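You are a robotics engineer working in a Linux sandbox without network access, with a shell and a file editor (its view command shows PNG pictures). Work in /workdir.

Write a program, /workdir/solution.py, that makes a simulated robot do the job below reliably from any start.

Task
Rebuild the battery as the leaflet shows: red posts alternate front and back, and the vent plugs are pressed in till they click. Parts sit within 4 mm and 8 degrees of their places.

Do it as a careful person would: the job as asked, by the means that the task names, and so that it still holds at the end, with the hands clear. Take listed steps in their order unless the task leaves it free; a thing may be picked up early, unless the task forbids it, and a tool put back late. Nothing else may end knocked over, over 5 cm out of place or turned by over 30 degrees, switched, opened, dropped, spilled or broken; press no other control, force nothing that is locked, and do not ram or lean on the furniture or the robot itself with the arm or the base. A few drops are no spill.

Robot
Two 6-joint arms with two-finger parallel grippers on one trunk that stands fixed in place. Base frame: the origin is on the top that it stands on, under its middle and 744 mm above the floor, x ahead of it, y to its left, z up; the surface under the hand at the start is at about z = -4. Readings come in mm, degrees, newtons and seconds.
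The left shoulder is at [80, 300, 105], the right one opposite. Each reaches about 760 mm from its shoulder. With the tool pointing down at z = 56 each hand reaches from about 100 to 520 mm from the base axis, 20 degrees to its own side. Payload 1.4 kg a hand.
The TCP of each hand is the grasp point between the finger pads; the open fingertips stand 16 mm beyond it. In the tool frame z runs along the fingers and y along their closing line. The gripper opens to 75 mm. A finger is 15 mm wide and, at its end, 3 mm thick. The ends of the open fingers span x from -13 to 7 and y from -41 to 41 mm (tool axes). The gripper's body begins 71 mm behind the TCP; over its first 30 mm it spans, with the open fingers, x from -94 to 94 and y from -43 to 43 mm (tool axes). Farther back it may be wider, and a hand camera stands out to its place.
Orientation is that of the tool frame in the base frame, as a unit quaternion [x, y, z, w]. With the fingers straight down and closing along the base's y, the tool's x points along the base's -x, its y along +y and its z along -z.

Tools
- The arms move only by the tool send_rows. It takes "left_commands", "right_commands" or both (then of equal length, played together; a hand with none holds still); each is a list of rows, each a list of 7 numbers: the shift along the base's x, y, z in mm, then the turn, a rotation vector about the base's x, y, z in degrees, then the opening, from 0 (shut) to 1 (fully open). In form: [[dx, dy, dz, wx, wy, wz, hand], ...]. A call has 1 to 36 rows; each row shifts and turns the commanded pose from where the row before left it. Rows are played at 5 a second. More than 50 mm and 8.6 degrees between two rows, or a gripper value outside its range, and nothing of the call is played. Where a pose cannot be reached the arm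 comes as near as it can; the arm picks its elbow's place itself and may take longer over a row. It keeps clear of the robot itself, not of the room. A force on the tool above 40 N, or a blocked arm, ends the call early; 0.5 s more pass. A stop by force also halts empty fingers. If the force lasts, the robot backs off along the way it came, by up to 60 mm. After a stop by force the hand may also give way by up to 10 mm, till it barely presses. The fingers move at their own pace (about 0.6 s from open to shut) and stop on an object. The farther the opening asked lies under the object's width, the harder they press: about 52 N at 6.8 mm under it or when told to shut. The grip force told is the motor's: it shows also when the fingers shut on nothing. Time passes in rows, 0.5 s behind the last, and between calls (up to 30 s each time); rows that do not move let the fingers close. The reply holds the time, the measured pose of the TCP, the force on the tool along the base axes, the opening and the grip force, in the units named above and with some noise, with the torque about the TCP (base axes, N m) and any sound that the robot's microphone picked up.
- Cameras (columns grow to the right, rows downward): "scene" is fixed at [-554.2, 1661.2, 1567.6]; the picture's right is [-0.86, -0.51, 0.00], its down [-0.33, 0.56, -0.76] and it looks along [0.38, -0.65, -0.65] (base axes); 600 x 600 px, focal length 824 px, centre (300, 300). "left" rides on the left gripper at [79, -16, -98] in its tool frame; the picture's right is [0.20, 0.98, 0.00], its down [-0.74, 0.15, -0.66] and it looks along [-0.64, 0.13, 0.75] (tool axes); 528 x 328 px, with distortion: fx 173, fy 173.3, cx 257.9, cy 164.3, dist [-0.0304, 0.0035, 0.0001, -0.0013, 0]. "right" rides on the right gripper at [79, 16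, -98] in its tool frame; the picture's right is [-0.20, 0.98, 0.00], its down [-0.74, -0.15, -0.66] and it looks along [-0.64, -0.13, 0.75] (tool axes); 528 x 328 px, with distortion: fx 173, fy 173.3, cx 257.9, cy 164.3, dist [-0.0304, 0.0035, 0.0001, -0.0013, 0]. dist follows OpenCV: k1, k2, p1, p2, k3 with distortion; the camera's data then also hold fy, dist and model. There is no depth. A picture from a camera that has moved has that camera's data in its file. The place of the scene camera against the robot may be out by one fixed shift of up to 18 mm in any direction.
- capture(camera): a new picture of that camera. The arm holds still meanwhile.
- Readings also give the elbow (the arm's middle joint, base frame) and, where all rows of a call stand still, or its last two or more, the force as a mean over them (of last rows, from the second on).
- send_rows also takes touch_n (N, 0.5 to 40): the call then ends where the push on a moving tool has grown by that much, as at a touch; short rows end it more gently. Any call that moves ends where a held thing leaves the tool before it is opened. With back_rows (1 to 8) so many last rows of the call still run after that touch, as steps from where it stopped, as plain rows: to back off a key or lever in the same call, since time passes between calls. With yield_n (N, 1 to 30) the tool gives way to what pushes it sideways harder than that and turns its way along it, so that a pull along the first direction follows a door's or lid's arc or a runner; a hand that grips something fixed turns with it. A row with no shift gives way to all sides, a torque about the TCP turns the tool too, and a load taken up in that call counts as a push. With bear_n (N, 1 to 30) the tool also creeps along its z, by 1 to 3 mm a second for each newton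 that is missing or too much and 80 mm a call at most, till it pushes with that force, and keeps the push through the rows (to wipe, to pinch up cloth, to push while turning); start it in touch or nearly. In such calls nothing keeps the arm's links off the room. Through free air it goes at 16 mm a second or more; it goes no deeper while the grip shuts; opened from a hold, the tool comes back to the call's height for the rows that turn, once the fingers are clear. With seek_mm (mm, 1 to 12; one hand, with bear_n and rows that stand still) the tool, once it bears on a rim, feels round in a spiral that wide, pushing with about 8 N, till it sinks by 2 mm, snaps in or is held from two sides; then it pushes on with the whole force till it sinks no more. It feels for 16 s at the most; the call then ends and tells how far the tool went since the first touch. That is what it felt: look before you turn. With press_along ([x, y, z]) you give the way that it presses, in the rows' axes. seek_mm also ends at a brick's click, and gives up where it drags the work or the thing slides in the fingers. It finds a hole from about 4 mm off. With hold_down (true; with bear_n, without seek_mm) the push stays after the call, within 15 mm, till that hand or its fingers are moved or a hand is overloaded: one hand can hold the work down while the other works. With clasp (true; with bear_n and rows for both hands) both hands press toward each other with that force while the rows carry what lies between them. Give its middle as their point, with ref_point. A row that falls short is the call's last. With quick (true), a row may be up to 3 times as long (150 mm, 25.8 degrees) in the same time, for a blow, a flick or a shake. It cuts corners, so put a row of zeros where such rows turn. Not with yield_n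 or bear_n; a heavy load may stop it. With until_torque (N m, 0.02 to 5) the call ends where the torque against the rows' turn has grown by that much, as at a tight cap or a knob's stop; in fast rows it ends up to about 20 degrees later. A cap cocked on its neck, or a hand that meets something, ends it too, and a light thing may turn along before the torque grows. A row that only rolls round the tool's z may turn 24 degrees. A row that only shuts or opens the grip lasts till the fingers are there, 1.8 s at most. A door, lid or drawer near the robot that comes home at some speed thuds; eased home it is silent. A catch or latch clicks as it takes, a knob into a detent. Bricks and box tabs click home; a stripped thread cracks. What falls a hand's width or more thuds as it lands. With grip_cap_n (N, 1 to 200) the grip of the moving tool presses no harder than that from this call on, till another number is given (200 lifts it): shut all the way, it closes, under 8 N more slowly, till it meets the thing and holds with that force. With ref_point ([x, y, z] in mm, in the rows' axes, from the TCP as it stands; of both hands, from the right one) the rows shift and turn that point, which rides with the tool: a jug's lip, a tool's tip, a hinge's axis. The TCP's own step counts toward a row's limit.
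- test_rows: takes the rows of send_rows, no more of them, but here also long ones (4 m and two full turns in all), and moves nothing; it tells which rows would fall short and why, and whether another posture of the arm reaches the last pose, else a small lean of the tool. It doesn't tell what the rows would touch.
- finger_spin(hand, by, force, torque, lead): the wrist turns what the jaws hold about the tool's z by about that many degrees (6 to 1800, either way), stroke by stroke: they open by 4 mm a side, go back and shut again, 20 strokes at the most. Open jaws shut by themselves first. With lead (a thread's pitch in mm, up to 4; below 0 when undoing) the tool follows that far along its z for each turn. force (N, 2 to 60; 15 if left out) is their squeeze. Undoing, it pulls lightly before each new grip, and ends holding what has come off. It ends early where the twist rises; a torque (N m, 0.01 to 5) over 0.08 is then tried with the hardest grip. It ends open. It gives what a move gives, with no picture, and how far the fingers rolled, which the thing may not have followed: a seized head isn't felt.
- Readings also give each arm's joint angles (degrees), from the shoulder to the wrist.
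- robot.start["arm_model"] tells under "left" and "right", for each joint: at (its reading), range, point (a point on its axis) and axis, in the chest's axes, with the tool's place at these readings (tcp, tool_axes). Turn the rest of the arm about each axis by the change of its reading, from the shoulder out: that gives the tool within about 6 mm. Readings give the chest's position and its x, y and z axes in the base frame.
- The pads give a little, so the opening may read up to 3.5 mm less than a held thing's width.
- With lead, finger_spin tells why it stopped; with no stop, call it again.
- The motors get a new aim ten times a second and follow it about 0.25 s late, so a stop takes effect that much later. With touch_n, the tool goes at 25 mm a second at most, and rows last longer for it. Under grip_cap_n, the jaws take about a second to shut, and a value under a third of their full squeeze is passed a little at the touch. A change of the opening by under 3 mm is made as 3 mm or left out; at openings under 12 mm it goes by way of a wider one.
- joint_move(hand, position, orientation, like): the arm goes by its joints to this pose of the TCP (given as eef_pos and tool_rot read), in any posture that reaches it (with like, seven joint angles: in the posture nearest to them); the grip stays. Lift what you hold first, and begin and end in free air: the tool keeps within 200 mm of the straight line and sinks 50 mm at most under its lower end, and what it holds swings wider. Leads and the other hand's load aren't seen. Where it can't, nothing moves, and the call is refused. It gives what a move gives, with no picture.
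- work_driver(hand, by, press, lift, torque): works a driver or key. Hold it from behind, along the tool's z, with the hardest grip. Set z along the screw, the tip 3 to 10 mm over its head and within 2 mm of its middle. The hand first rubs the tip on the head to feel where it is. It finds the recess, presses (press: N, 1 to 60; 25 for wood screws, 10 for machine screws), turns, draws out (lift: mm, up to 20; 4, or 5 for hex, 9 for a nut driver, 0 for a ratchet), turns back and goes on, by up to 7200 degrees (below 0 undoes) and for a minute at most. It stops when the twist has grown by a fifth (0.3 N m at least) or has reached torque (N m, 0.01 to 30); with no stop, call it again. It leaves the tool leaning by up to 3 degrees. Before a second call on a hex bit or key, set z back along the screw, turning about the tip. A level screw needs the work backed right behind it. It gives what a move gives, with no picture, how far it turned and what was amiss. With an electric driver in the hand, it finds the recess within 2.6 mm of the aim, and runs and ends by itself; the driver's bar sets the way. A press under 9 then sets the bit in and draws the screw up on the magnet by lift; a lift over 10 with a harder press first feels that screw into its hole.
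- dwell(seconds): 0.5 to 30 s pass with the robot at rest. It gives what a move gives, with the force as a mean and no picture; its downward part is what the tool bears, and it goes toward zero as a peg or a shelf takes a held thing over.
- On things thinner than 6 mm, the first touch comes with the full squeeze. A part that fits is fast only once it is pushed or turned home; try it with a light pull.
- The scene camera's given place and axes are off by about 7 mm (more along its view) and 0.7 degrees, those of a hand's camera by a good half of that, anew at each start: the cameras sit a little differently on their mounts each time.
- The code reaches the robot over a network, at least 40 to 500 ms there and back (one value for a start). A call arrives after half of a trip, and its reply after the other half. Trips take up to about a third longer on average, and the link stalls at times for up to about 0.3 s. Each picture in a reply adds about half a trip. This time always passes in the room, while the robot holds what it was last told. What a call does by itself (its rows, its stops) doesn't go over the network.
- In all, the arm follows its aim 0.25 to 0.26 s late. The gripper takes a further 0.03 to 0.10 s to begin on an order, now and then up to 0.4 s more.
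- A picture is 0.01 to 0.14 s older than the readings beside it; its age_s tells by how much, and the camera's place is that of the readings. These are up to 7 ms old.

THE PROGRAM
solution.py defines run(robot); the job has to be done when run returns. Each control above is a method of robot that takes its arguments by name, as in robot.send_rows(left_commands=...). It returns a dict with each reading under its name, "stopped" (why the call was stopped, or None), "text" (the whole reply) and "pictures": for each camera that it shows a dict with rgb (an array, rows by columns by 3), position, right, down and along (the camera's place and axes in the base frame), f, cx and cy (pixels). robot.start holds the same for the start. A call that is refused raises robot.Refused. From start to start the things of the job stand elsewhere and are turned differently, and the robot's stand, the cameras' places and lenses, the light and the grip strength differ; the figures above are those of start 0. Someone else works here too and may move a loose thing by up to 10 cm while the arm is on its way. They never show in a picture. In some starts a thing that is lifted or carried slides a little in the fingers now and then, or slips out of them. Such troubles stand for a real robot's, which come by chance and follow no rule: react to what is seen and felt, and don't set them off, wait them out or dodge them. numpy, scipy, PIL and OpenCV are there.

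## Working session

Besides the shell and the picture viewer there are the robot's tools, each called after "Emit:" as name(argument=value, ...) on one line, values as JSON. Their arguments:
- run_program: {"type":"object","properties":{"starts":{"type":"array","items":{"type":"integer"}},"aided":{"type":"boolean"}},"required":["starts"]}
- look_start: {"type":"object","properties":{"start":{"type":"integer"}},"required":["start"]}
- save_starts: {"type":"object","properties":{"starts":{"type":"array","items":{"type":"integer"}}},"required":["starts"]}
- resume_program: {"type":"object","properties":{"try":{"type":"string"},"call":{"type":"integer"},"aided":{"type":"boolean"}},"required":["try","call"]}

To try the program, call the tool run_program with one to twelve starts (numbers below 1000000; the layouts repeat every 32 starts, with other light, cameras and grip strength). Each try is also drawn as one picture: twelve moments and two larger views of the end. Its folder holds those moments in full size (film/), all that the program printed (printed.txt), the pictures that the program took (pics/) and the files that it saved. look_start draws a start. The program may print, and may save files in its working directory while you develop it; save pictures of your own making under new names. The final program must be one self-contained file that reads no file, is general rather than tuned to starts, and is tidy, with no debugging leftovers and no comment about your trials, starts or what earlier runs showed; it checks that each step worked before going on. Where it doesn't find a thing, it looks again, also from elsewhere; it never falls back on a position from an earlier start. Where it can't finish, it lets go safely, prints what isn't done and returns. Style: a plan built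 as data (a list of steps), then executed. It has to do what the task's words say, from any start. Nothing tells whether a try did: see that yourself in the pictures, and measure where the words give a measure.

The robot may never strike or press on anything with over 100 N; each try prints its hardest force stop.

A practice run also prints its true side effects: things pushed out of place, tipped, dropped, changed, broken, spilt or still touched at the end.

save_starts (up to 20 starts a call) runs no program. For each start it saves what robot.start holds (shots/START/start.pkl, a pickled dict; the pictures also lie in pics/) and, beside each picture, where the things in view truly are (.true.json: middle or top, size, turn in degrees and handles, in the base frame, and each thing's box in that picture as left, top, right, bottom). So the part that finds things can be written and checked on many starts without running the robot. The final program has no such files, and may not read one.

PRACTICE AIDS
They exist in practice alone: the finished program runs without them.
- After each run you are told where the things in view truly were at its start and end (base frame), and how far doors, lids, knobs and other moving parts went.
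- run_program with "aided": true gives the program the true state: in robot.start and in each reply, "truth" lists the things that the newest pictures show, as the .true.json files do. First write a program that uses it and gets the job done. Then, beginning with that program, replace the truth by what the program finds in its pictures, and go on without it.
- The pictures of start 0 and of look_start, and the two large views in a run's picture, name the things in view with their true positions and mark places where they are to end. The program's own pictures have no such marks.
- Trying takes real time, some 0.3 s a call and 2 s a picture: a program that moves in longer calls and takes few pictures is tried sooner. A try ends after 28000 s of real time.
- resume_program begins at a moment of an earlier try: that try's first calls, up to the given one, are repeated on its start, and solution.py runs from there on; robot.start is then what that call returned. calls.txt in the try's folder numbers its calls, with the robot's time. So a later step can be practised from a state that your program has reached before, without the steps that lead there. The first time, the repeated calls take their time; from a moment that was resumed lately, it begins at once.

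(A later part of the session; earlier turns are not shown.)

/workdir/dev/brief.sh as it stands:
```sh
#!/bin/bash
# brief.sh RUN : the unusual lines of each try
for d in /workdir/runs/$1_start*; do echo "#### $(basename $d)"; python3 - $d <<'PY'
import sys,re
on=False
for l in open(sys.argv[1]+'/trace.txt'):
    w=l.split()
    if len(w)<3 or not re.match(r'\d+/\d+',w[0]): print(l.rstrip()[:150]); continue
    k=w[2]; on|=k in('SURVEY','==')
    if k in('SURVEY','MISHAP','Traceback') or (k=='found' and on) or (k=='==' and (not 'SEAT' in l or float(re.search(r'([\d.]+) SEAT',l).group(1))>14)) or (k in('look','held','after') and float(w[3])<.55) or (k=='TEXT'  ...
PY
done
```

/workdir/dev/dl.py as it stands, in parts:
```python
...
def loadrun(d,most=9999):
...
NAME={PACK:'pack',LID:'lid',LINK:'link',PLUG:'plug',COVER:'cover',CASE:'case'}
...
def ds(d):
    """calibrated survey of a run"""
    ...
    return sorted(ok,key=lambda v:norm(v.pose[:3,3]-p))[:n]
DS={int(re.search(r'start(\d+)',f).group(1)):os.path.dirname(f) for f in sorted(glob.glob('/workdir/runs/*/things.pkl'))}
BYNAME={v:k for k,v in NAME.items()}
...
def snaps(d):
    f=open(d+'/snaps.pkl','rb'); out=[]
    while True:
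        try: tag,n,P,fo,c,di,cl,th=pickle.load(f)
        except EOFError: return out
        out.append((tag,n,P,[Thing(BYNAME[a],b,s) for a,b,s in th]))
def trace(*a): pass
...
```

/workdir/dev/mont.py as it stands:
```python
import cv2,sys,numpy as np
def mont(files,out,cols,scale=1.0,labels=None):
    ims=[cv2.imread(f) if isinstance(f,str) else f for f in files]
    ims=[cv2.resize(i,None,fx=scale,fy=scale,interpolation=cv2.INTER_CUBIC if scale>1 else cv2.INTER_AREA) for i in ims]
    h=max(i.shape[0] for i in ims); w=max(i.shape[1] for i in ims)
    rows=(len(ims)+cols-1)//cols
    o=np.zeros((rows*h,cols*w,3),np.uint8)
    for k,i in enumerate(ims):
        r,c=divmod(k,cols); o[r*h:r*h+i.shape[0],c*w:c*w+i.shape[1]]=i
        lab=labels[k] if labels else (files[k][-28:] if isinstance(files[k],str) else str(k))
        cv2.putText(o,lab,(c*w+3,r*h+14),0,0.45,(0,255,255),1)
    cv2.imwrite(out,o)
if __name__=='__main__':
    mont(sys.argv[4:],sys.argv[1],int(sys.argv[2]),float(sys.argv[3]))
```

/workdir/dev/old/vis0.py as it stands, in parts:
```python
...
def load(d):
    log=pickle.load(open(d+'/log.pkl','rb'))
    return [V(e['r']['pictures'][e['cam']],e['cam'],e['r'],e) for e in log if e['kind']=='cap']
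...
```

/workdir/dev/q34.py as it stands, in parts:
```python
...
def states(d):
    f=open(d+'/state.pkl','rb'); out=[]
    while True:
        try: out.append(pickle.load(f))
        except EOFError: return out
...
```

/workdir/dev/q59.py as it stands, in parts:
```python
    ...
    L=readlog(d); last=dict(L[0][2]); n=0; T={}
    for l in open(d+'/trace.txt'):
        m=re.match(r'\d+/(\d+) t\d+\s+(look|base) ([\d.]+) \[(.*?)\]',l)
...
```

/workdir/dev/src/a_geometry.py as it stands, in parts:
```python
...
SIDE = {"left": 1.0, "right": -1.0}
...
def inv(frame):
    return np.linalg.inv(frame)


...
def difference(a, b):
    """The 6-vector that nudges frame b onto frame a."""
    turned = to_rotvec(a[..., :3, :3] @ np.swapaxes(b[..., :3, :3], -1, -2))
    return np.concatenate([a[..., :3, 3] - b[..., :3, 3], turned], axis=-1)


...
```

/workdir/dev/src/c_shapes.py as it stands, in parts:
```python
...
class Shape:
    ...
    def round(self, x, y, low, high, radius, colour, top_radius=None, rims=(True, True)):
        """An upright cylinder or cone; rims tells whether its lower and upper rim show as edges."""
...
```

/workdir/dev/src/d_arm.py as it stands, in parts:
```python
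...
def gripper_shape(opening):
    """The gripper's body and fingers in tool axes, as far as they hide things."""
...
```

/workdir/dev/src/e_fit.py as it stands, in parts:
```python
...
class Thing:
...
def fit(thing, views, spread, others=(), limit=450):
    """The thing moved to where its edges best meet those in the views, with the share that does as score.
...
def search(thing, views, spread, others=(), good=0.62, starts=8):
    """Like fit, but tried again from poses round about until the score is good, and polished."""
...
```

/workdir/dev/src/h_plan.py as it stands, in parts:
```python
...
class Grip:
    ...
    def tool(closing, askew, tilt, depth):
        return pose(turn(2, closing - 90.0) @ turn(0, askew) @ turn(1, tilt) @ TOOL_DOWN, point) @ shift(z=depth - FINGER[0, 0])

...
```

```bash
cd /workdir/dev && cat > q63.py <<'EOF'
from dl import *
# held fits that jumped: score near the previous pose against score of the jump
for d in sorted(glob.glob('/workdir/runs/'+sys.argv[1])):
    T={}
    for l in open(d+'/trace.txt'):
        m=re.search(r'/(\d+) t\d+ +held ([\d.]+) \[([^\]]*)\](.*)',l)
        if m:
            x=np.array(m.group(3).split(),float)
            if (np.abs(x[3:]).max()>3.5 or np.abs(x[:3]).max()>3) and float(m.group(2))<.7 and 10<float(l.split()[-1])<50: T[int(m.group(1))]=re.sub(' +',' ',m.group(4))
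    if not T: continue
    S=snaps(d); vs,cal=loadrun(d,max(T)); err=pickle.load(open(d+'/state.pkl','rb'))[2]
    for h in SIDE: cal[h].errors=err[h]
    for (t0,n0,P0,(a,)),(t1,n,P,(b,)) in zip(S,S[1:]):
        if n in T and t1=='held' and t0=='held':
            v=vs[n-1]; v.pose=P; tool=P@inv(cal[v.hand].mount); others=[Thing(gripper_shape(v.opening),tool)]
            spread=np.kron(np.eye(2),tool[:3,:3])@np.diag([1.5,1.5,1.5,1.5,2.5,2.5])*.8; prior=Thing(a.shape,P@inv(P0)@a.pose)
            f=fit(prior,[v],spread,others); g=fit(f,[v],.5*spread,others); rel=lambda t:difference(inv(tool)@t.pose,inv(tool)@prior.pose).round(1)
            print(d[-11:],n,NAME[a.shape],'prev %.2f first %.2f'%(a.score,f.score),rel(f),'polish %.2f'%g.score,'was %.2f'%b.score,rel(b),T[n],flush=True)
EOF
(python3 q63.py '02[67]*' > /tmp/a.txt 2>&1 & python3 q63.py '02[89]*' > /tmp/b.txt 2>&1; wait; cat /tmp/a.txt /tmp/b.txt | sed 's/  */ /g')
```

```text
026_start22 168 plug prev 0.55 first 0.59 [ 0.1 -0. 0.9 -0.2 -1. 1. ] polish 0.56 was 0.64 [-1.4 -0.2 1.5 -0.4 -7.4 -0. ] T[-0.1 -1.3 5.2] t69/82 16.60
026_start22 172 plug prev 0.92 first 0.37 [ 1.1 0. -0. 0.2 0. 0.8] polish 0.36 was 0.58 [ 4.5 -0.5 0.5 4.8 2.3 5.2] T[ 2.9 5.2 -1.9] t5/87 16.60
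/027_start1 79 pack prev 0.65 first 0.39 [ 0.6 0.3 -0.1 0.4 -1.5 0.2] polish 0.40 was 0.49 [ 4.7 -2.6 -2.4 1.3 -10. -3. ] T[ 2.7 -0.5 -12.8] t2/10 23.60
/027_start7 186 plug prev 0.49 first 0.50 [-0.3 0.1 -0. -0.8 1.2 1. ] polish 0.50 was 0.52 [-4.3 -6.8 6.5 -3.8 3. 0.5] T[-1.4 11.9 7.6] t158/4 16.50
/027_start7 191 plug prev 0.48 first 0.52 [ 0.3 0. -0.4 0.4 1.1 -0.8] polish 0.52 was 0.57 [ 3.6 3.8 4.8 -3.7 -6.9 3.6] T[-4.2 7.3 11.6] t157/8 16.50
028_start21 123 link prev 0.63 first 0.58 [-0.6 0.1 -0.4 -0.4 -3.7 -0.6] polish 0.58 was 0.59 [-0.8 0. -0.1 0.1 -3.7 -0.6] T[-0.6 -1.0 0.2] t4/3 14.50
028_start25 97 pack prev 0.69 first 0.48 [ 0. -0.1 0.6 -0.1 -0.7 -0.7] polish 0.48 was 0.69 [ 1.7 -0.1 5.9 -0. 3.2 -0.1] T[0.8 1.3 0.9] t4/3 23.80
029_start28 71 pack prev 0.62 first 0.48 [ 0.3 -0.2 -0.8 -0.2 -2.5 0.6] polish 0.49 was 0.54 [ 0.6 -0.1 2.2 -0.8 -5.5 0.8] T[-1.1 0.6 -1.2] t0/5 23.70
029_start31 77 pack prev 0.60 first 0.40 [ 0.2 0. -1.4 -0.1 -2.4 0.2] polish 0.40 was 0.61 [ 2.2 -0.1 5.7 -0.1 -1.6 -0. ] T[-0.2 -0.8 1.4] t1/0 23.80
```

```bash
cd /workdir/dev && cat src/*.py harness.py x6.py > ../solution.py && python3 -c "import ast;ast.parse(open('/workdir/solution.py').read())"; (for i in $(seq 1 60); do free -m | awk '/Mem/{print $7}'; sleep 30; done > /tmp/mem.txt 2>&1 &) ; echo started
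```

```text
started
```

Emit:
run_program(starts=[61,55,39,54,37,32,51,49], aided=true)

```text
start 61: the program ran to its end; ended at 1812 s after 897 calls; force stops 0; side effects: none; picture: runs/030_start61/film.png
truly, at the start (base frame, mm): lead plate pack middle [423.0, 684.0, 59.0], turned -102.0 degrees; lead plate pack middle [301.0, 459.0, 39.0], turned 120.0 degrees; lead plate pack middle [-10.0, 551.0, 54.0], turned -61.0 degrees; lead plate pack middle [380.0, 418.0, 54.0], turned -71.0 degrees; lead plate pack middle [138.0, 746.0, 26.0], turned 96.0 degrees; lead plate pack middle [381.0, 492.0, 59.0], turned 149.0 degrees; battery lid middle [404.0, 65.0, 25.0], turned -84.0 degrees; lead link middle [149.0, 168.0, 5.0], turned 124.0 degrees; lead link middle [412.0, 316.0, 5.0], turned -76.0 degrees; lead link middle [104.0, -7.0, 5.0], turned 160.0 degrees; lead link middle [110.0, 99.0, 5.0], turned -80.0 degrees; lead link middle [239.0, -74.0, 11.0], turned -22.0 degrees; plus terminal cover middle [396.0, 242.0, 11.0], turned 123.0 degrees; vent plug middle [300.0, 155.0, 18.0], turned 96.0 degrees; vent plug middle [304.0, 115.0, 18.0], turned 96.0 degrees; vent plug middle [308.0, 75.0, 18.0], turned 96.0 degrees
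truly, at the end (base frame, mm): lead plate pack middle [255.0, 316.0, 60.0], turned 96.0 degrees; lead plate pack middle [258.0, 287.0, 60.0], turned -84.0 degrees; lead plate pack middle [252.0, 344.0, 60.0], turned -83.0 degrees; lead plate pack middle [245.0, 402.0, 60.0], turned -83.0 degrees; lead plate pack middle [260.0, 258.0, 60.0], turned 96.0 degrees; lead plate pack middle [249.0, 373.0, 60.0], turned 96.0 degrees; battery lid middle [252.0, 330.0, 97.0], turned -84.0 degrees; lead link middle [277.0, 332.0, 105.0], turned -83.0 degrees; lead link middle [272.0, 390.0, 105.0], turned -84.0 degrees; lead link middle [283.0, 274.0, 105.0], turned -85.0 degrees; lead link middle [225.0, 356.0, 105.0], turned -84.0 degrees; lead link middle [231.0, 299.0, 105.0], turned -84.0 degrees; plus terminal cover middle [220.0, 399.0, 111.0], turned 39.0 degrees; vent plug middle [244.0, 402.0, 111.0], turned 103.0 degrees; vent plug middle [247.0, 374.0, 111.0], turned -167.0 degrees; vent plug middle [250.0, 345.0, 111.0], turned 147.0 degrees
plate pack of cell 5: it is not where it was
left 0 cpu 194 MB 370

start 55: the program ran to its end; ended at 1272 s after 687 calls; force stops 0; side effects: none; picture: runs/030_start55/film.png
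truly, at the start (base frame, mm): lead plate pack middle [359.0, 685.0, 52.0], turned 67.0 degrees; lead plate pack middle [197.0, 489.0, 47.0], turned 100.0 degrees; lead plate pack middle [519.0, 363.0, 47.0], turned 40.0 degrees; lead plate pack middle [652.0, 548.0, 47.0], turned -26.0 degrees; lead plate pack middle [386.0, 462.0, 47.0], turned -71.0 degrees; lead plate pack middle [523.0, 503.0, 55.0], turned -102.0 degrees; battery lid middle [448.0, 26.0, 18.0], turned -102.0 degrees; lead link middle [263.0, 35.0, 3.0], turned 33.0 degrees; lead link middle [468.0, 269.0, -3.0], turned -58.0 degrees; lead link middle [292.0, 381.0, -3.0], turned -80.0 degrees; lead link middle [259.0, -59.0, 3.0], turned 118.0 degrees; lead link middle [465.0, 163.0, 1.0], turned -173.0 degrees; plus terminal cover middle [162.0, -39.0, 3.0], turned 128.0 degrees; vent plug middle [394.0, 192.0, 1.0], turned 177.0 degrees; vent plug middle [368.0, 104.0, 10.0], turned 78.0 degrees; vent plug middle [360.0, 64.0, 10.0], turned 78.0 degrees
truly, at the end (base frame, mm): lead plate pack middle [398.0, 396.0, 53.0], turned -102.0 degrees; lead plate pack middle [380.0, 311.0, 53.0], turned 78.0 degrees; lead plate pack middle [393.0, 367.0, 53.0], turned 78.0 degrees; lead plate pack middle [374.0, 282.0, 53.0], turned -102.0 degrees; lead plate pack middle [369.0, 254.0, 53.0], turned 77.0 degrees; lead plate pack middle [386.0, 339.0, 53.0], turned -103.0 degrees; battery lid middle [383.0, 325.0, 90.0], turned -102.0 degrees; lead link middle [352.0, 302.0, 97.0], turned 79.0 degrees; lead link middle [420.0, 376.0, 97.0], turned -102.0 degrees; lead link middle [365.0, 358.0, 97.0], turned -103.0 degrees; lead link middle [395.0, 263.0, 97.0], turned -101.0 degrees; lead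 link middle [406.0, 320.0, 97.0], turned 78.0 degrees; plus terminal cover middle [373.0, 400.0, 103.0], turned -153.0 degrees; vent plug middle [367.0, 254.0, 104.0], turned 137.0 degrees; vent plug middle [398.0, 396.0, 104.0], turned -69.0 degrees; vent plug middle [392.0, 367.0, 104.0], turned -24.0 degrees
left 0 cpu 167 MB 380

start 39: the program ran to its end; ended at 1045 s after 678 calls; force stops 0; side effects: none; picture: runs/030_start39/film.png
truly, at the start (base frame, mm): lead plate pack middle [73.0, -136.0, 49.0], turned -99.0 degrees; lead plate pack middle [478.0, -48.0, 15.0], turned 178.0 degrees; lead plate pack middle [404.0, -135.0, 49.0], turned 97.0 degrees; lead plate pack middle [314.0, 63.0, 57.0], turned -41.0 degrees; lead plate pack middle [407.0, 19.0, 57.0], turned 92.0 degrees; lead plate pack middle [383.0, -320.0, 49.0], turned -171.0 degrees; battery lid middle [457.0, -576.0, 18.0], turned 0.0 degrees; lead link middle [126.0, -251.0, -1.0], turned 105.0 degrees; lead link middle [405.0, -229.0, -1.0], turned 158.0 degrees; lead link middle [277.0, -481.0, 5.0], turned 92.0 degrees; lead link middle [141.0, -402.0, -1.0], turned 99.0 degrees; lead link middle [510.0, -494.0, -1.0], turned -155.0 degrees; plus terminal cover middle [379.0, -654.0, 11.0], turned -162.0 degrees; vent plug middle [292.0, -361.0, 7.0], turned -48.0 degrees; vent plug middle [310.0, -468.0, 12.0], turned 91.0 degrees; vent plug middle [310.0, -508.0, 12.0], turned 91.0 degrees
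truly, at the end (base frame, mm): lead plate pack middle [276.0, -177.0, 55.0], turned -89.0 degrees; lead plate pack middle [279.0, -320.0, 55.0], turned 91.0 degrees; lead plate pack middle [277.0, -204.0, 55.0], turned 91.0 degrees; lead plate pack middle [276.0, -234.0, 55.0], turned -88.0 degrees; lead plate pack middle [276.0, -263.0, 55.0], turned 91.0 degrees; lead plate pack middle [277.0, -291.0, 55.0], turned -89.0 degrees; battery lid middle [277.0, -249.0, 92.0], turned 91.0 degrees; lead link middle [138.0, -227.0, 2.0], turned 163.0 degrees; lead link middle [302.0, -190.0, 99.0], turned 91.0 degrees; lead link middle [302.0, -248.0, 99.0], turned 92.0 degrees; lead link middle [251.0, -220.0, 99.0], turned 91.0 degrees; lead link middle [252.0, -278.0, 99.0], turned 90.0 degrees; plus terminal cover middle [379.0, -654.0, 11.0], turned -162.0 degrees; vent plug middle [310.0, -468.0, 12.0], turned 91.0 degrees; vent plug middle [310.0, -508.0, 12.0], turned 91.0 degrees; vent plug middle [311.0, -548.0, 12.0], turned 91.0 degrees
plate pack of cell 1: it doesn't go in
plate pack of cell 6: stopped in row 11 (right hand): the held thing left the tool
link of cells 5 and 6: the arm fell short
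link of cells 5 and 6: the arm fell short
link of cells 5 and 6: the arm fell short
link of cells 5 and 6: the arm fell short
link of cells 5 and 6: the arm fell short
link of cells 5 and 6: the arm fell short
link of cells 5 and 6: the arm fell short
link of cells 5 and 6: the arm fell short
link of cells 5 and 6: the arm fell short
link of cells 5 and 6: the arm fell short
link of cells 5 and 6: the arm fell short
link of cells 5 and 6: the arm fell short
link of cells 5 and 6: the arm fell short
link of cells 5 and 6: the arm fell short
link of cells 5 and 6: the arm fell short
link of cells 5 and 6: the arm fell short
link of cells 5 and 6: the arm fell short
link of cells 5 and 6: the arm fell short
link of cells 5 and 6: the arm fell short
link of cells 5 and 6: the arm fell short
link of cells 5 and 6: the arm fell short
link of cells 5 and 6: the arm fell short
link of cells 5 and 6: the arm fell short
link of cells 5 and 6: the arm fell short
link of cells 5 and 6: the arm fell short
link of cells 5 and 6: the arm fell short
link of cells 5 and 6: the arm fell short
link of cells 5 and 6: the arm fell short
left 8 cpu 156 MB 371

start 54: the program ran to its end; ended at 640 s after 478 calls; force stops 0; side effects: none; picture: runs/030_start54/film.png
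truly, at the start (base frame, mm): lead plate pack middle [602.0, 149.0, 50.0], turned 9.0 degrees; lead plate pack middle [354.0, 7.0, 7.0], turned -74.0 degrees; lead plate pack middle [409.0, -203.0, 50.0], turned -50.0 degrees; lead plate pack middle [203.0, 35.0, 50.0], turned -81.0 degrees; lead plate pack middle [428.0, -137.0, 50.0], turned -97.0 degrees; lead plate pack middle [131.0, 142.0, 50.0], turned 137.0 degrees; battery lid middle [429.0, -506.0, 18.0], turned 1.0 degrees; lead link middle [74.0, -551.0, 1.0], turned -164.0 degrees; lead link middle [152.0, -84.0, 1.0], turned -161.0 degrees; lead link middle [155.0, -173.0, 1.0], turned 62.0 degrees; lead link middle [441.0, -339.0, 7.0], turned -101.0 degrees; lead link middle [58.0, -172.0, 1.0], turned -171.0 degrees; plus terminal cover middle [339.0, -338.0, 12.0], turned -2.0 degrees; vent plug middle [299.0, -349.0, 14.0], turned 84.0 degrees; vent plug middle [295.0, -389.0, 14.0], turned 84.0 degrees; vent plug middle [291.0, -428.0, 14.0], turned 84.0 degrees
truly, at the end (base frame, mm): lead plate pack middle [602.0, 149.0, 50.0], turned 9.0 degrees; lead plate pack middle [353.0, 10.0, 7.0], turned 99.0 degrees; lead plate pack middle [299.0, -55.0, 56.0], turned -95.0 degrees; lead plate pack middle [203.0, 35.0, 50.0], turned -81.0 degrees; lead plate pack middle [411.0, -30.0, 18.0], turned -57.0 degrees; lead plate pack middle [131.0, 142.0, 50.0], turned 137.0 degrees; battery lid middle [429.0, -506.0, 18.0], turned 1.0 degrees; lead link middle [74.0, -551.0, 1.0], turned -164.0 degrees; lead link middle [152.0, -84.0, 1.0], turned -161.0 degrees; lead link middle [155.0, -173.0, 1.0], turned 62.0 degrees; lead link middle [441.0, -339.0, 7.0], turned -101.0 degrees; lead link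 middle [58.0, -172.0, 1.0], turned -171.0 degrees; plus terminal cover middle [339.0, -338.0, 12.0], turned -2.0 degrees; vent plug middle [299.0, -349.0, 14.0], turned 84.0 degrees; vent plug middle [295.0, -389.0, 14.0], turned 84.0 degrees; vent plug middle [291.0, -428.0, 14.0], turned 84.0 degrees
plate pack of cell 2: stopped in row 5 (right hand): the held thing left the tool
left 18 cpu 208 MB 392

start 37: the program ran to its end; ended at 1107 s after 603 calls; force stops 0; side effects: none; picture: runs/030_start37/film.png
truly, at the start (base frame, mm): lead plate pack middle [477.0, 402.0, 46.0], turned -21.0 degrees; lead plate pack middle [307.0, 228.0, 46.0], turned 107.0 degrees; lead plate pack middle [395.0, 178.0, 46.0], turned 110.0 degrees; lead plate pack middle [426.0, 290.0, 3.0], turned 9.0 degrees; lead plate pack middle [100.0, 47.0, 46.0], turned -78.0 degrees; lead plate pack middle [228.0, 336.0, 54.0], turned -175.0 degrees; battery lid middle [456.0, -170.0, 17.0], turned -79.0 degrees; lead link middle [183.0, -79.0, -4.0], turned 134.0 degrees; lead link middle [386.0, 87.0, -4.0], turned 110.0 degrees; lead link middle [192.0, -242.0, -4.0], turned -105.0 degrees; lead link middle [354.0, -332.0, 0.0], turned 102.0 degrees; lead link middle [260.0, -47.0, -4.0], turned -162.0 degrees; plus terminal cover middle [304.0, -353.0, -1.0], turned -179.0 degrees; vent plug middle [299.0, -80.0, 5.0], turned -82.0 degrees; vent plug middle [352.0, -129.0, 9.0], turned 101.0 degrees; vent plug middle [360.0, -169.0, 9.0], turned 101.0 degrees
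truly, at the end (base frame, mm): lead plate pack middle [277.0, 93.0, 51.0], turned -79.0 degrees; lead plate pack middle [270.0, 122.0, 51.0], turned 102.0 degrees; lead plate pack middle [283.0, 65.0, 51.0], turned 101.0 degrees; lead plate pack middle [294.0, 9.0, 51.0], turned 101.0 degrees; lead plate pack middle [287.0, 37.0, 51.0], turned -79.0 degrees; lead plate pack middle [265.0, 151.0, 51.0], turned -80.0 degrees; battery lid middle [280.0, 80.0, 89.0], turned -79.0 degrees; lead link middle [250.0, 102.0, 96.0], turned 106.0 degrees; lead link middle [292.0, 142.0, 96.0], turned 98.0 degrees; lead link middle [261.0, 46.0, 96.0], turned -81.0 degrees; lead link middle [306.0, 84.0, 96.0], turned -79.0 degrees; lead link middle [315.0, 29.0, 96.0], turned 103.0 degrees; plus terminal cover middle [240.0, 147.0, 102.0], turned -145.0 degrees; vent plug middle [294.0, 9.0, 102.0], turned 60.0 degrees; vent plug middle [266.0, 152.0, 102.0], turned -112.0 degrees; vent plug middle [271.0, 123.0, 102.0], turned 67.0 degrees
plate pack of cell 6: stopped in row 5 (left hand): the held thing left the tool
left 0 cpu 150 MB 366

start 32: the program ran to its end; ended at 1254 s after 582 calls; force stops 0; side effects: none; picture: runs/030_start32/film.png
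truly, at the start (base frame, mm): lead plate pack middle [338.0, 575.0, 47.0], turned 81.0 degrees; lead plate pack middle [449.0, 280.0, 47.0], turned -58.0 degrees; lead plate pack middle [607.0, 466.0, 47.0], turned 49.0 degrees; lead plate pack middle [385.0, 508.0, 55.0], turned -93.0 degrees; lead plate pack middle [381.0, 446.0, 55.0], turned -93.0 degrees; lead plate pack middle [132.0, 225.0, 47.0], turned -10.0 degrees; battery lid middle [429.0, -180.0, 14.0], turned 149.0 degrees; lead link middle [48.0, -129.0, -2.0], turned 38.0 degrees; lead link middle [399.0, 44.0, 4.0], turned 176.0 degrees; lead link middle [183.0, 166.0, -2.0], turned 138.0 degrees; lead link middle [414.0, 135.0, -2.0], turned 100.0 degrees; lead link middle [96.0, 16.0, -2.0], turned 57.0 degrees; plus terminal cover middle [164.0, 99.0, 3.0], turned -153.0 degrees; vent plug middle [306.0, 94.0, 3.0], turned -89.0 degrees; vent plug middle [317.0, -12.0, 11.0], turned 85.0 degrees; vent plug middle [314.0, -52.0, 11.0], turned 85.0 degrees
truly, at the end (base frame, mm): lead plate pack middle [310.0, 252.0, 53.0], turned 85.0 degrees; lead plate pack middle [313.0, 281.0, 53.0], turned -95.0 degrees; lead plate pack middle [306.0, 194.0, 53.0], turned 85.0 degrees; lead plate pack middle [309.0, 223.0, 53.0], turned -95.0 degrees; lead plate pack middle [300.0, 136.0, 53.0], turned 85.0 degrees; lead plate pack middle [302.0, 165.0, 53.0], turned -95.0 degrees; battery lid middle [306.0, 209.0, 90.0], turned -95.0 degrees; lead link middle [332.0, 207.0, 98.0], turned 85.0 degrees; lead link middle [284.0, 240.0, 98.0], turned -94.0 degrees; lead link middle [326.0, 149.0, 98.0], turned -95.0 degrees; lead link middle [336.0, 265.0, 98.0], turned 84.0 degrees; lead link middle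 [279.0, 181.0, 98.0], turned 84.0 degrees; plus terminal cover middle [287.0, 283.0, 103.0], turned -68.0 degrees; vent plug middle [313.0, 281.0, 104.0], turned 109.0 degrees; vent plug middle [310.0, 252.0, 104.0], turned -10.0 degrees; vent plug middle [307.0, 223.0, 104.0], turned -56.0 degrees
plate pack of cell 3: stopped in row 4 (left hand): the held thing left the tool
left 0 cpu 143 MB 384

start 51: the program ran to its end; ended at 1233 s after 668 calls; force stops 0; side effects: none; picture: runs/030_start51/film.png
truly, at the start (base frame, mm): lead plate pack middle [457.0, 748.0, 23.0], turned -104.0 degrees; lead plate pack middle [252.0, 529.0, 55.0], turned 94.0 degrees; lead plate pack middle [677.0, 624.0, 55.0], turned 108.0 degrees; lead plate pack middle [485.0, 465.0, 55.0], turned -123.0 degrees; lead plate pack middle [568.0, 493.0, 63.0], turned 163.0 degrees; lead plate pack middle [530.0, 309.0, 55.0], turned 166.0 degrees; battery lid middle [450.0, 124.0, 25.0], turned 84.0 degrees; lead link middle [234.0, 343.0, 5.0], turned -95.0 degrees; lead link middle [164.0, 4.0, 5.0], turned -89.0 degrees; lead link middle [120.0, 235.0, 5.0], turned -16.0 degrees; lead link middle [194.0, 238.0, 5.0], turned -127.0 degrees; plus terminal cover middle [285.0, 364.0, 11.0], turned 167.0 degrees; vent plug middle [361.0, 159.0, 18.0], turned 76.0 degrees; vent plug middle [352.0, 121.0, 18.0], turned 76.0 degrees; vent plug middle [342.0, 82.0, 18.0], turned 76.0 degrees; vent plug middle [332.0, 43.0, 18.0], turned 76.0 degrees
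truly, at the end (base frame, mm): lead plate pack middle [360.0, 270.0, 61.0], turned 77.0 degrees; lead plate pack middle [378.0, 355.0, 61.0], turned -103.0 degrees; lead plate pack middle [366.0, 298.0, 61.0], turned -103.0 degrees; lead plate pack middle [392.0, 411.0, 61.0], turned -104.0 degrees; lead plate pack middle [371.0, 326.0, 61.0], turned 77.0 degrees; lead plate pack middle [385.0, 383.0, 61.0], turned 77.0 degrees; battery lid middle [375.0, 340.0, 98.0], turned 77.0 degrees; lead link middle [412.0, 391.0, 105.0], turned 77.0 degrees; lead link middle [398.0, 335.0, 105.0], turned 77.0 degrees; lead link middle [386.0, 278.0, 105.0], turned 77.0 degrees; lead link middle [344.0, 317.0, 105.0], turned -104.0 degrees; lead link middle [357.0, 375.0, 105.0], turned 76.0 degrees; plus terminal cover middle [367.0, 416.0, 111.0], turned -160.0 degrees; vent plug middle [392.0, 411.0, 112.0], turned 85.0 degrees; vent plug middle [385.0, 382.0, 112.0], turned 63.0 degrees; vent plug middle [378.0, 354.0, 112.0], turned 152.0 degrees
left 0 cpu 145 MB 373

start 49: the program ran to its end; ended at 1548 s after 729 calls; force stops 0; side effects: none; picture: runs/030_start49/film.png
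truly, at the start (base frame, mm): lead plate pack middle [145.0, 756.0, 49.0], turned -56.0 degrees; lead plate pack middle [159.0, 531.0, 49.0], turned -68.0 degrees; lead plate pack middle [561.0, 757.0, 49.0], turned -29.0 degrees; lead plate pack middle [446.0, 482.0, 49.0], turned 150.0 degrees; lead plate pack middle [415.0, 702.0, 57.0], turned -93.0 degrees; lead plate pack middle [359.0, 649.0, 57.0], turned -103.0 degrees; battery lid middle [406.0, 330.0, 14.0], turned -91.0 degrees; lead link middle [420.0, 298.0, 5.0], turned 116.0 degrees; lead link middle [150.0, 473.0, 0.0], turned 160.0 degrees; lead link middle [451.0, 69.0, 6.0], turned -48.0 degrees; lead link middle [494.0, 157.0, 0.0], turned -119.0 degrees; lead link middle [213.0, 442.0, 0.0], turned -164.0 degrees; vent plug middle [331.0, 310.0, 5.0], turned -103.0 degrees; vent plug middle [320.0, 222.0, 13.0], turned 87.0 degrees; vent plug middle [318.0, 182.0, 13.0], turned 87.0 degrees; vent plug middle [316.0, 142.0, 13.0], turned 87.0 degrees
truly, at the end (base frame, mm): lead plate pack middle [301.0, 427.0, 55.0], turned 87.0 degrees; lead plate pack middle [302.0, 456.0, 55.0], turned -92.0 degrees; lead plate pack middle [299.0, 369.0, 55.0], turned 87.0 degrees; lead plate pack middle [303.0, 486.0, 55.0], turned 87.0 degrees; lead plate pack middle [300.0, 399.0, 55.0], turned -93.0 degrees; lead plate pack middle [306.0, 515.0, 55.0], turned -93.0 degrees; battery lid middle [301.0, 441.0, 92.0], turned -93.0 degrees; lead link middle [326.0, 441.0, 100.0], turned 88.0 degrees; lead link middle [330.0, 498.0, 100.0], turned 82.0 degrees; lead link middle [278.0, 472.0, 100.0], turned 87.0 degrees; lead link middle [275.0, 414.0, 100.0], turned 89.0 degrees; lead link middle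 [324.0, 383.0, 100.0], turned -93.0 degrees; plus terminal cover middle [282.0, 517.0, 106.0], turned -55.0 degrees; vent plug middle [305.0, 514.0, 106.0], turned 143.0 degrees; vent plug middle [303.0, 485.0, 106.0], turned -6.0 degrees; vent plug middle [302.0, 456.0, 106.0], turned 175.0 degrees
plate pack of cell 4: it doesn't go in
plate pack of cell 5: stopped in row 5 (left hand): the held thing left the tool
link of cells 2 and 3: the fingers don't get round it
link of cells 3 and 4: the fingers did not close on it
left 0 cpu 155 MB 387
```

```bash
cd /workdir/dev; sort -n /tmp/mem.txt | head -2; ./brief.sh 030 > /tmp/b.txt; sed -n "/start39\$/,/####/p" /tmp/b.txt | head -24; grep -n "fell short" ../runs/030_start39/trace.txt | head -1;  sed -n "/start54\$/,/####/p" /tmp/b.txt | head -40
```

```text
1572
1639
#### 030_start39
97/64 t71 SURVEY 19 matched 16 rms [0.5 0.4 1.1] cpu 102 low [] 
133/71 t179 MISHAP it doesn't go in 
171/86 t234 found pack [ 410.2 -321.0 54.8] 0.55 0.69 T[ 0.2 -0.1 -2.9] t0/0 
171/86 t234 found plug [ 292.8 -357.9 11.8] 64.49 0.73 
198/92 t296 held 0.53 [-0.1 0.6 -0.3 -0.2 -0.2 -0.2] T[-0.0 -0.1 -2.4] t0/0 23.80 
267/106 t419 == pack 6 right [477.4 -47.6 21.1] w59 tilt 39>29 13.47 posts part 80>90 
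277/108 t440 MISHAP stopped in row 11 (right hand): the held thing left the tool 
311/122 t490 found pack [ 419.0 -136.0 12.6] 90.63 0.65 T[-0.0 -0.1 -3.7] t90/90 
311/122 t490 == pack 6 right [ 419.0 -136.0 12.6] w59 tilt 30>59 13.90 posts part 90>0 
416/142 t700 == link of cells 4 and 5 right [ 509.1 -494.0 4.8] w16 tilt 16>15 20.97 SEAT part 9>0 
433/145 t740 == link of cells 5 and 6 left [ 124.5 -249.6 5.3] w0 tilt 26>26 19.88 relay part 0>0 
470/160 t814 found link [ 137.4 -225.4 7.6] 89.97 0.55 T[-1.7 0.2 -2.6] t90/89 
569/224 t900 == link of cells 5 and 6 left [ 137.3 -225.0 8.2] w45 tilt 39>24 23.77 relay part 90>155 
577/225 t932 TEXT left hand out of reach, approached as far as the arm can: row 2 (row 2: the arm would meet the robot's body; short by 4.0 mm and 1.0 degrees) 
577/225 t932 MISHAP the arm fell short 
610/239 t985 found link [ 137.5 -225.3 7.9] 89.74 0.61 T[-1.8 0.1 -3.0] t90/89 
610/239 t985 == link of cells 5 and 6 left [ 137.5 -225.3 7.9] w45 tilt 40>25 36.58 relay part 90>25 
620/240 t1020 TEXT left hand out of reach, approached as far as the arm can: row 2 (row 2: the arm would meet the robot's body; short by 3.0 mm and 1.0 degrees) 
620/240 t1020 MISHAP the arm fell short 
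621/240 t1021 TEXT left hand out of reach, approached as far as the arm can: row 1 (row 1: the arm would meet the robot's body; short by 7.0 mm and 1.0 degrees) 
621/240 t1021 MISHAP the arm fell short 
622/240 t1022 TEXT left hand out of reach, approached as far as the arm can: row 1 (row 1: the arm would meet the robot's body; short by 6.0 mm and 1.0 degrees) 
622/240 t1022 MISHAP the arm fell short 
301:577/225 t932 MISHAP the arm fell short
#### 030_start54
97/64 t78 SURVEY 14 matched 11 rms [0.7 0.9 0.7] cpu 101 low [('case', np.float64(0.46)), ('link', np.float64(0.51))] 
215/132 t234 found pack [ 413.8 -131.4 54.9] 9.56 0.39 T[-0.4 0.5 -2.1] t0/9 
215/132 t234 found pack [ 298.1 -882.8 67.2] 22.92 0.39 
215/132 t234 found pack [ 200.6 -856.6 75.6] 45.36 0.38 
215/132 t234 found pack [ 320.4 -898.1 71.6] 44.21 0.37 
215/132 t234 found link [ 70.9 -403.2 8.6] 91.21 0.33 
314/196 t355 found pack [ 412.9 -131.6 53.8] 0.93 0.55 T[ 0.5 0.7 -1.0] t0/0 
314/196 t355 found pack [ 311.8 -879.3 71.0] 0.70 0.41 
314/196 t355 found pack [ 248.5 -848.6 75.1] 11.95 0.33 
314/196 t355 found pack [ 221.5 -833.8 65.0] 21.67 0.32 
314/196 t355 found link [ 90.9 -384.5 13.7] 95.00 0.31 
314/196 t355 == pack 2 right [ 412.9 -131.6 53.8] w23 tilt 10>10 1.05 relay part 0>0 
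343/201 t445 MISHAP stopped in row 5 (right hand): the held thing left the tool 
377/215 t500 found pack [394.3 -25.1 20.3] 78.06 0.40 T[0.2 0.9 0.5] t78/78 
377/215 t500 found pack [335.2 13.0 11.6] 89.64 0.32 T[ 0.6 1.7 -1.8] t90/89 
377/215 t500 found pack [ 499.2 -256.8 67.5] 79.80 0.30 
377/215 t500 found link [387.7 -70.7 20.6] 23.88 0.24 
475/279 t595 found pack [393.9 -26.0 20.9] 79.31 0.47 T[ 0.5 1.8 -0.0] t78/79 
475/279 t595 found pack [ 292.0 -891.3 63.4] 71.93 0.40 
475/279 t595 found pack [ 232.9 -861.1 77.1] 22.24 0.34 
475/279 t595 found pack [335.2 14.4 10.3] 89.81 0.32 T[ 0.6 0.3 -0.5] t90/89 
475/279 t595 found link [ 45.7 -173.3 5.9] 1.12 0.60 T[-1.6 0.7 -2.1] t0/1 
475/279 t595 found link [ 17.4 -322.4 8.1] 3.69 0.36 
#### 030_start55
```

```bash
cd /workdir/dev && head -32 ../runs/030_start54/trace.txt | cut -c1-120; python3 - <<'EOF'
from dl import *
vs,cal,G=ds(54)
for h in SIDE: print(h,np.median(cal[h].sharpness),np.median([v.light for v in vs if v.hand==h],0))
raw=lambda v:cv2.imread(v.file)
mont([raw(vs[8]),raw(vs[7]),vs[8].rgb[...,::-1].copy(),vs[7].rgb[...,::-1].copy()],'/workdir/view/a.png',2,1.3)
EOF
```

```text
97/64 t78   found case [ 276.5 -124.9   90.0] 0.00 0.46 
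97/64 t78   found lid [ 420.3 -499.2   21.6] 7.28 0.81 T[ 8.7 -6.8 -3.6] t7/7
97/64 t78   found pack [ 395.2 -197.6   54.6] 0.27 0.75 T[13.8 -5.4 -4.6] t0/0
97/64 t78   found pack [ 313.3 -875.2   71.6] 0.91 0.38 
97/64 t78   found pack [ 201.3 -851.0   69.0] 26.63 0.36 
97/64 t78   found plug [ 288.1 -344.9   18.5] 0.07 0.85 T[10.9 -4.1 -4.5] t0/0
97/64 t78   found plug [ 284.9 -384.6   18.7] 0.17 0.89 T[10.1 -4.4 -4.7] t0/0
97/64 t78   found plug [ 275.6 -503.4   18.2] 0.31 0.85 
97/64 t78   found plug [ 278.9 -463.6   18.4] 0.20 0.85 
97/64 t78   found plug [ 281.8 -424.1   18.7] 0.05 0.85 T[13.2 35.1 -4.7] t0/0
97/64 t78   found plug [ 285.1 -240.1   10.7] 179.58 0.81 T[12.9 -2.9 -4.7] t180/179
97/64 t78   found cover [ 328.2 -333.1   16.6] 0.12 0.92 T[10.8 -4.9 -4.6] t0/0
97/64 t78   found link [ 429.0 -333.1   11.4] 2.11 0.82 T[12.0 -5.9 -4.4] t0/2
97/64 t78   found link [  68.4 -549.4    5.3] 1.81 0.77 T[ 5.6 -1.6 -4.3] t0/1
97/64 t78   found link [  45.1 -173.7    5.5] 1.65 0.60 T[12.9  1.7 -4.5] t0/1
97/64 t78   found link [ 141.6 -173.1    5.5] 0.97 0.51 T[13.4  0.1 -4.5] t0/0
97/64 t78   found link [-142.2 -705.8    9.4] 100.62 0.42 
97/64 t78 SURVEY 14 matched 11 rms [0.7 0.9 0.7] cpu 101 low [('case', np.float64(0.46)), ('link', np.float64(0.51))]
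97/64 t78 == plate pack of cell 1 right [ 395.2 -197.6   54.6] w23 tilt 20>19 5.57 SEAT part 0>0
100/65 t119  look 0.78 [ 0.6 -0.2 -1.7  0.1  0.1 -0.4] T[-0.1  0.6 -0.0] t0/0
101/65 t122    settle [ 0.8  0.8 -2.2  0.1  0.1  0.1] [ 0.0  0.3  0.1 -0.3  0.1  0.0]
102/65 t124    settle [ 1.5 -0.1  1.0  0.0 -0.1 -0.1] [-0.1  0.1 -0.4  0.1  0.0  0.0]
103/65 t126    settle [-0.1  0.2  1.4  0.1 -0.2 -0.1] [ 0.0 -0.3  0.1 -0.1 -0.0 -0.1]
104/65 t128  at grasp [ 1.3 -0.6 -0.4 -0.3  0.2 -0.1]
105/65 t130  width 23.80 [ 1.0 -0.1 -0.4 -0.1  0.2  0.1] 55.20
107/66 t131  held 0.71 [-1.9 -0.6  0.2 -0.3 -0.7 -0.0] T[-0.6  0.4  0.1] t1/0 23.80
109/66 t138    settle [-1.5 -1.0  0.3 -0.0  0.1 -0.2] [ 0.1 -0.3  0.3  0.2 -0.0 -0.2]
110/67 t138  held 0.73 [-0.8 -0.0  0.8 -0.2  0.7 -0.2] T[-2.3  0.8  0.2] t1/0 23.80
110/67 t138  base 0.60 [-1.1  1.3 -0.3  0.2 -0.1  0.0]
111/67 t140    settle [-1.3 -1.8  1.7  0.1 -0.1 -0.1] [-0.0 -0.6  0.3  0.1 -0.1 -0.1]
112/67 t142    settle [-2.0  1.7  1.5  0.1 -0.1  0.4] [ 0.4 -0.1 -0.2  0.1 -0.0 -0.1]
113/67 t145    settle [-0.4  0.1  1.1  0.1 -0.1 -0.1] [ 0.1 -0.1 -0.1  0.1 -0.1 -0.2]Traceback (most recent call last):
  File "<stdin>", line 2, in <module>
  File "/workdir/dev/dl.py", line 82, in ds
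    vs,cal=loadrun(d,64)
           ~~~~~~~^^^^^^
  File "/workdir/dev/dl.py", line 64, in loadrun
    if v.light is None: v.light=[o for o in out if o.hand==h][-1].light
                                ~~~~~~~~~~~~~~~~~~~~~~~~~~~~~^^^^
IndexError: list index out of range
```

View /workdir/view/a.png

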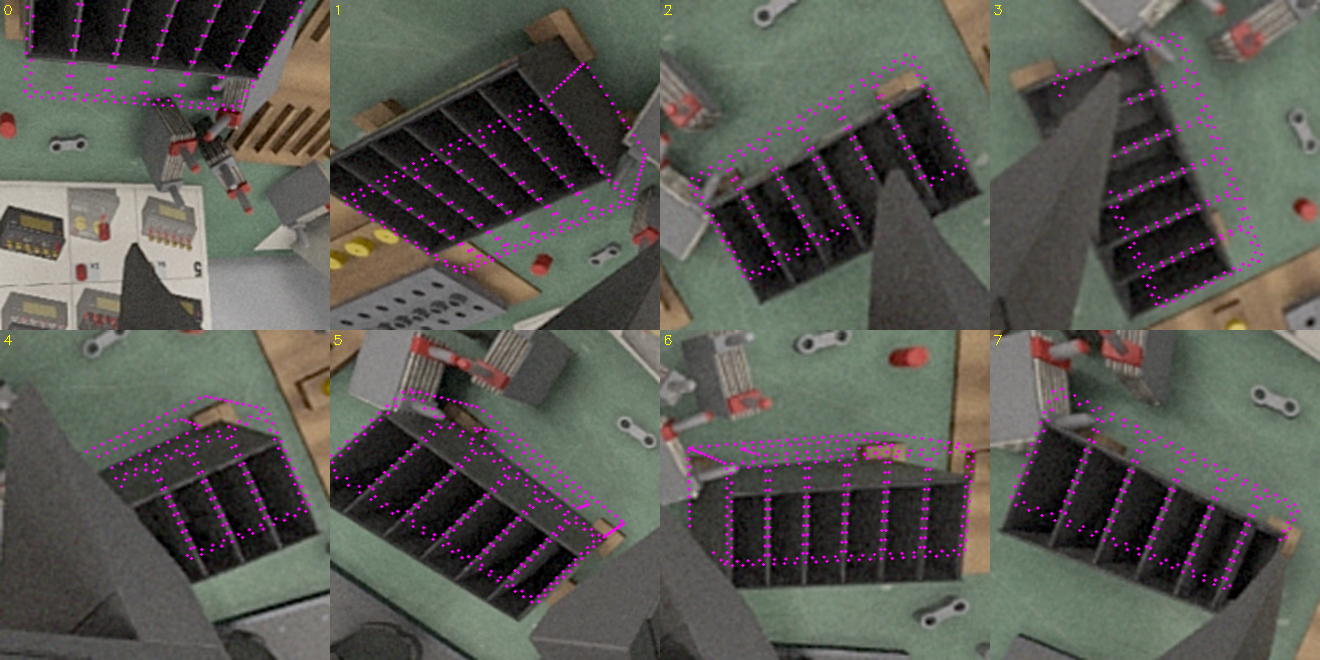

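```bash
cd /workdir/dev && grep -n "light" src/d_arm.py; python3 - <<'EOF'
from dl import *
fs=sorted(glob.glob('/workdir/runs/030_start54/pics/*.png'),key=lambda f:int(f.split('/')[-1].split('_')[0]))
print(fs[:6])
mont([cv2.imread(f) for f in fs if 'scene' not in f][:2]+[cv2.imread(f) for f in fs[11:13]],'/workdir/view/a.png',2,1.1)
EOF
```

```text
77:        self.light, self.clicked, self.partner = np.log([110.0, 110.0, 110.0]), False, None
['/workdir/runs/030_start54/pics/000_scene.png', '/workdir/runs/030_start54/pics/000_left.png', '/workdir/runs/030_start54/pics/000_right.png', '/workdir/runs/030_start54/pics/003_left.png', '/workdir/runs/030_start54/pics/004_right.png', '/workdir/runs/030_start54/pics/007_left.png']
```

View /workdir/view/a.png

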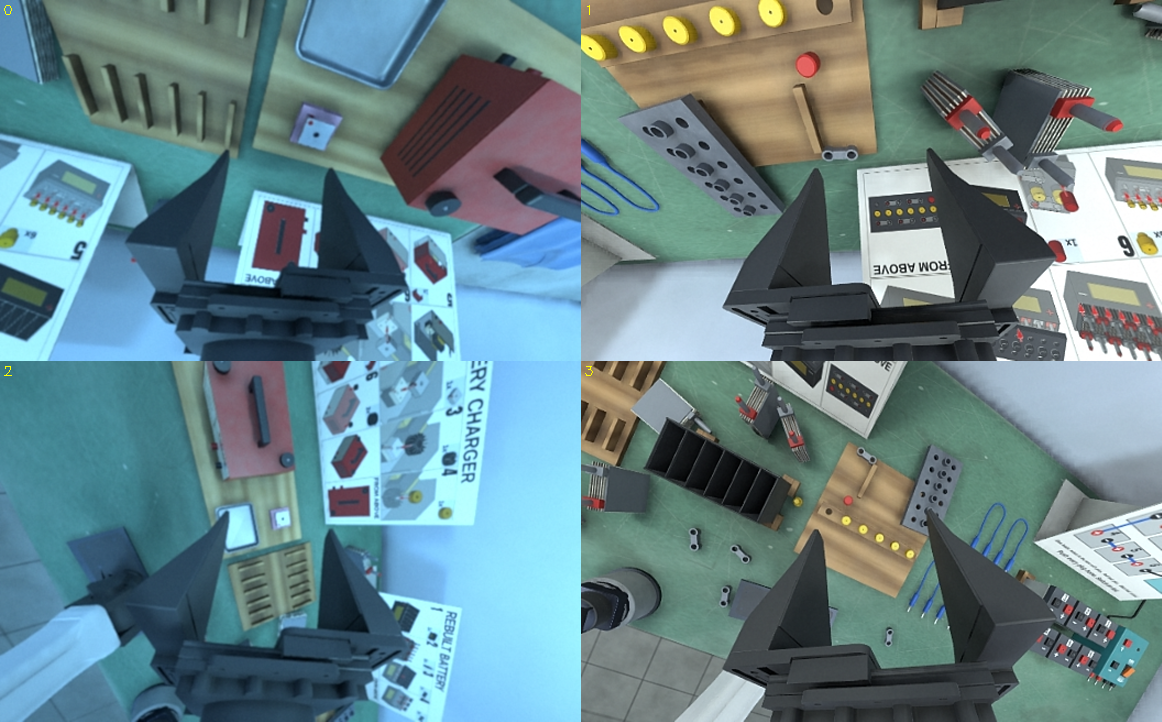

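Emit:
save_starts(starts=[100,101,102,103,104,105,106,107,108,109,110,111,112,113,114,115,116,117,118,119])

```text
shots/100: start.pkl, pics/000_scene.true.json, pics/000_right.true.json, pics/000_left.true.json
shots/101: start.pkl, pics/000_scene.true.json, pics/000_right.true.json, pics/000_left.true.json
shots/102: start.pkl, pics/000_scene.true.json, pics/000_right.true.json, pics/000_left.true.json
shots/103: start.pkl, pics/000_scene.true.json, pics/000_right.true.json, pics/000_left.true.json
shots/104: start.pkl, pics/000_scene.true.json, pics/000_right.true.json, pics/000_left.true.json
shots/105: start.pkl, pics/000_scene.true.json, pics/000_right.true.json, pics/000_left.true.json
shots/106: start.pkl, pics/000_scene.true.json, pics/000_right.true.json, pics/000_left.true.json
shots/107: start.pkl, pics/000_scene.true.json, pics/000_right.true.json, pics/000_left.true.json
shots/108: start.pkl, pics/000_scene.true.json, pics/000_right.true.json, pics/000_left.true.json
shots/109: start.pkl, pics/000_scene.true.json, pics/000_right.true.json, pics/000_left.true.json
shots/110: start.pkl, pics/000_scene.true.json, pics/000_right.true.json, pics/000_left.true.json
shots/111: start.pkl, pics/000_scene.true.json, pics/000_right.true.json, pics/000_left.true.json
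shots/112: start.pkl, pics/000_scene.true.json, pics/000_right.true.json, pics/000_left.true.json
shots/113: start.pkl, pics/000_scene.true.json, pics/000_right.true.json, pics/000_left.true.json
shots/114: start.pkl, pics/000_scene.true.json, pics/000_right.true.json, pics/000_left.true.json
shots/115: start.pkl, pics/000_scene.true.json, pics/000_right.true.json, pics/000_left.true.json
shots/116: start.pkl, pics/000_scene.true.json, pics/000_right.true.json, pics/000_left.true.json
shots/117: start.pkl, pics/000_scene.true.json, pics/000_right.true.json, pics/000_left.true.json
shots/118: start.pkl, pics/000_scene.true.json, pics/000_right.true.json, pics/000_left.true.json
shots/119: start.pkl, pics/000_scene.true.json, pics/000_right.true.json, pics/000_left.true.json
```

Emit:
save_starts(starts=[120,121,122,123,124,125,126,127,128,129,130,131,132,133,134,135,136,137,138,139])

```text
shots/120: start.pkl, pics/000_scene.true.json, pics/000_right.true.json, pics/000_left.true.json
shots/121: start.pkl, pics/000_scene.true.json, pics/000_right.true.json, pics/000_left.true.json
shots/122: start.pkl, pics/000_scene.true.json, pics/000_right.true.json, pics/000_left.true.json
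shots/123: start.pkl, pics/000_scene.true.json, pics/000_right.true.json, pics/000_left.true.json
shots/124: start.pkl, pics/000_scene.true.json, pics/000_right.true.json, pics/000_left.true.json
shots/125: start.pkl, pics/000_scene.true.json, pics/000_right.true.json, pics/000_left.true.json
shots/126: start.pkl, pics/000_scene.true.json, pics/000_right.true.json, pics/000_left.true.json
shots/127: start.pkl, pics/000_scene.true.json, pics/000_right.true.json, pics/000_left.true.json
shots/128: start.pkl, pics/000_scene.true.json, pics/000_right.true.json, pics/000_left.true.json
shots/129: start.pkl, pics/000_scene.true.json, pics/000_right.true.json, pics/000_left.true.json
shots/130: start.pkl, pics/000_scene.true.json, pics/000_right.true.json, pics/000_left.true.json
shots/131: start.pkl, pics/000_scene.true.json, pics/000_right.true.json, pics/000_left.true.json
shots/132: start.pkl, pics/000_scene.true.json, pics/000_right.true.json, pics/000_left.true.json
shots/133: start.pkl, pics/000_scene.true.json, pics/000_right.true.json, pics/000_left.true.json
shots/134: start.pkl, pics/000_scene.true.json, pics/000_right.true.json, pics/000_left.true.json
shots/135: start.pkl, pics/000_scene.true.json, pics/000_right.true.json, pics/000_left.true.json
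shots/136: start.pkl, pics/000_scene.true.json, pics/000_right.true.json, pics/000_left.true.json
shots/137: start.pkl, pics/000_scene.true.json, pics/000_right.true.json, pics/000_left.true.json
shots/138: start.pkl, pics/000_scene.true.json, pics/000_right.true.json, pics/000_left.true.json
shots/139: start.pkl, pics/000_scene.true.json, pics/000_right.true.json, pics/000_left.true.json
```

Emit:
save_starts(starts=[140,141,142,143,144,145,146,147,148,149,150,151,152,153,154,155,156,157,158,54])

```text
shots/140: start.pkl, pics/000_scene.true.json, pics/000_right.true.json, pics/000_left.true.json
shots/141: start.pkl, pics/000_scene.true.json, pics/000_right.true.json, pics/000_left.true.json
shots/142: start.pkl, pics/000_scene.true.json, pics/000_right.true.json, pics/000_left.true.json
shots/143: start.pkl, pics/000_scene.true.json, pics/000_right.true.json, pics/000_left.true.json
shots/144: start.pkl, pics/000_scene.true.json, pics/000_right.true.json, pics/000_left.true.json
shots/145: start.pkl, pics/000_scene.true.json, pics/000_right.true.json, pics/000_left.true.json
shots/146: start.pkl, pics/000_scene.true.json, pics/000_right.true.json, pics/000_left.true.json
shots/147: start.pkl, pics/000_scene.true.json, pics/000_right.true.json, pics/000_left.true.json
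shots/148: start.pkl, pics/000_scene.true.json, pics/000_right.true.json, pics/000_left.true.json
shots/149: start.pkl, pics/000_scene.true.json, pics/000_right.true.json, pics/000_left.true.json
shots/150: start.pkl, pics/000_scene.true.json, pics/000_right.true.json, pics/000_left.true.json
shots/151: start.pkl, pics/000_scene.true.json, pics/000_right.true.json, pics/000_left.true.json
shots/152: start.pkl, pics/000_scene.true.json, pics/000_right.true.json, pics/000_left.true.json
shots/153: start.pkl, pics/000_scene.true.json, pics/000_right.true.json, pics/000_left.true.json
shots/154: start.pkl, pics/000_scene.true.json, pics/000_right.true.json, pics/000_left.true.json
shots/155: start.pkl, pics/000_scene.true.json, pics/000_right.true.json, pics/000_left.true.json
shots/156: start.pkl, pics/000_scene.true.json, pics/000_right.true.json, pics/000_left.true.json
shots/157: start.pkl, pics/000_scene.true.json, pics/000_right.true.json, pics/000_left.true.json
shots/158: start.pkl, pics/000_scene.true.json, pics/000_right.true.json, pics/000_left.true.json
shots/54: start.pkl, pics/000_scene.true.json, pics/000_right.true.json, pics/000_left.true.json
```

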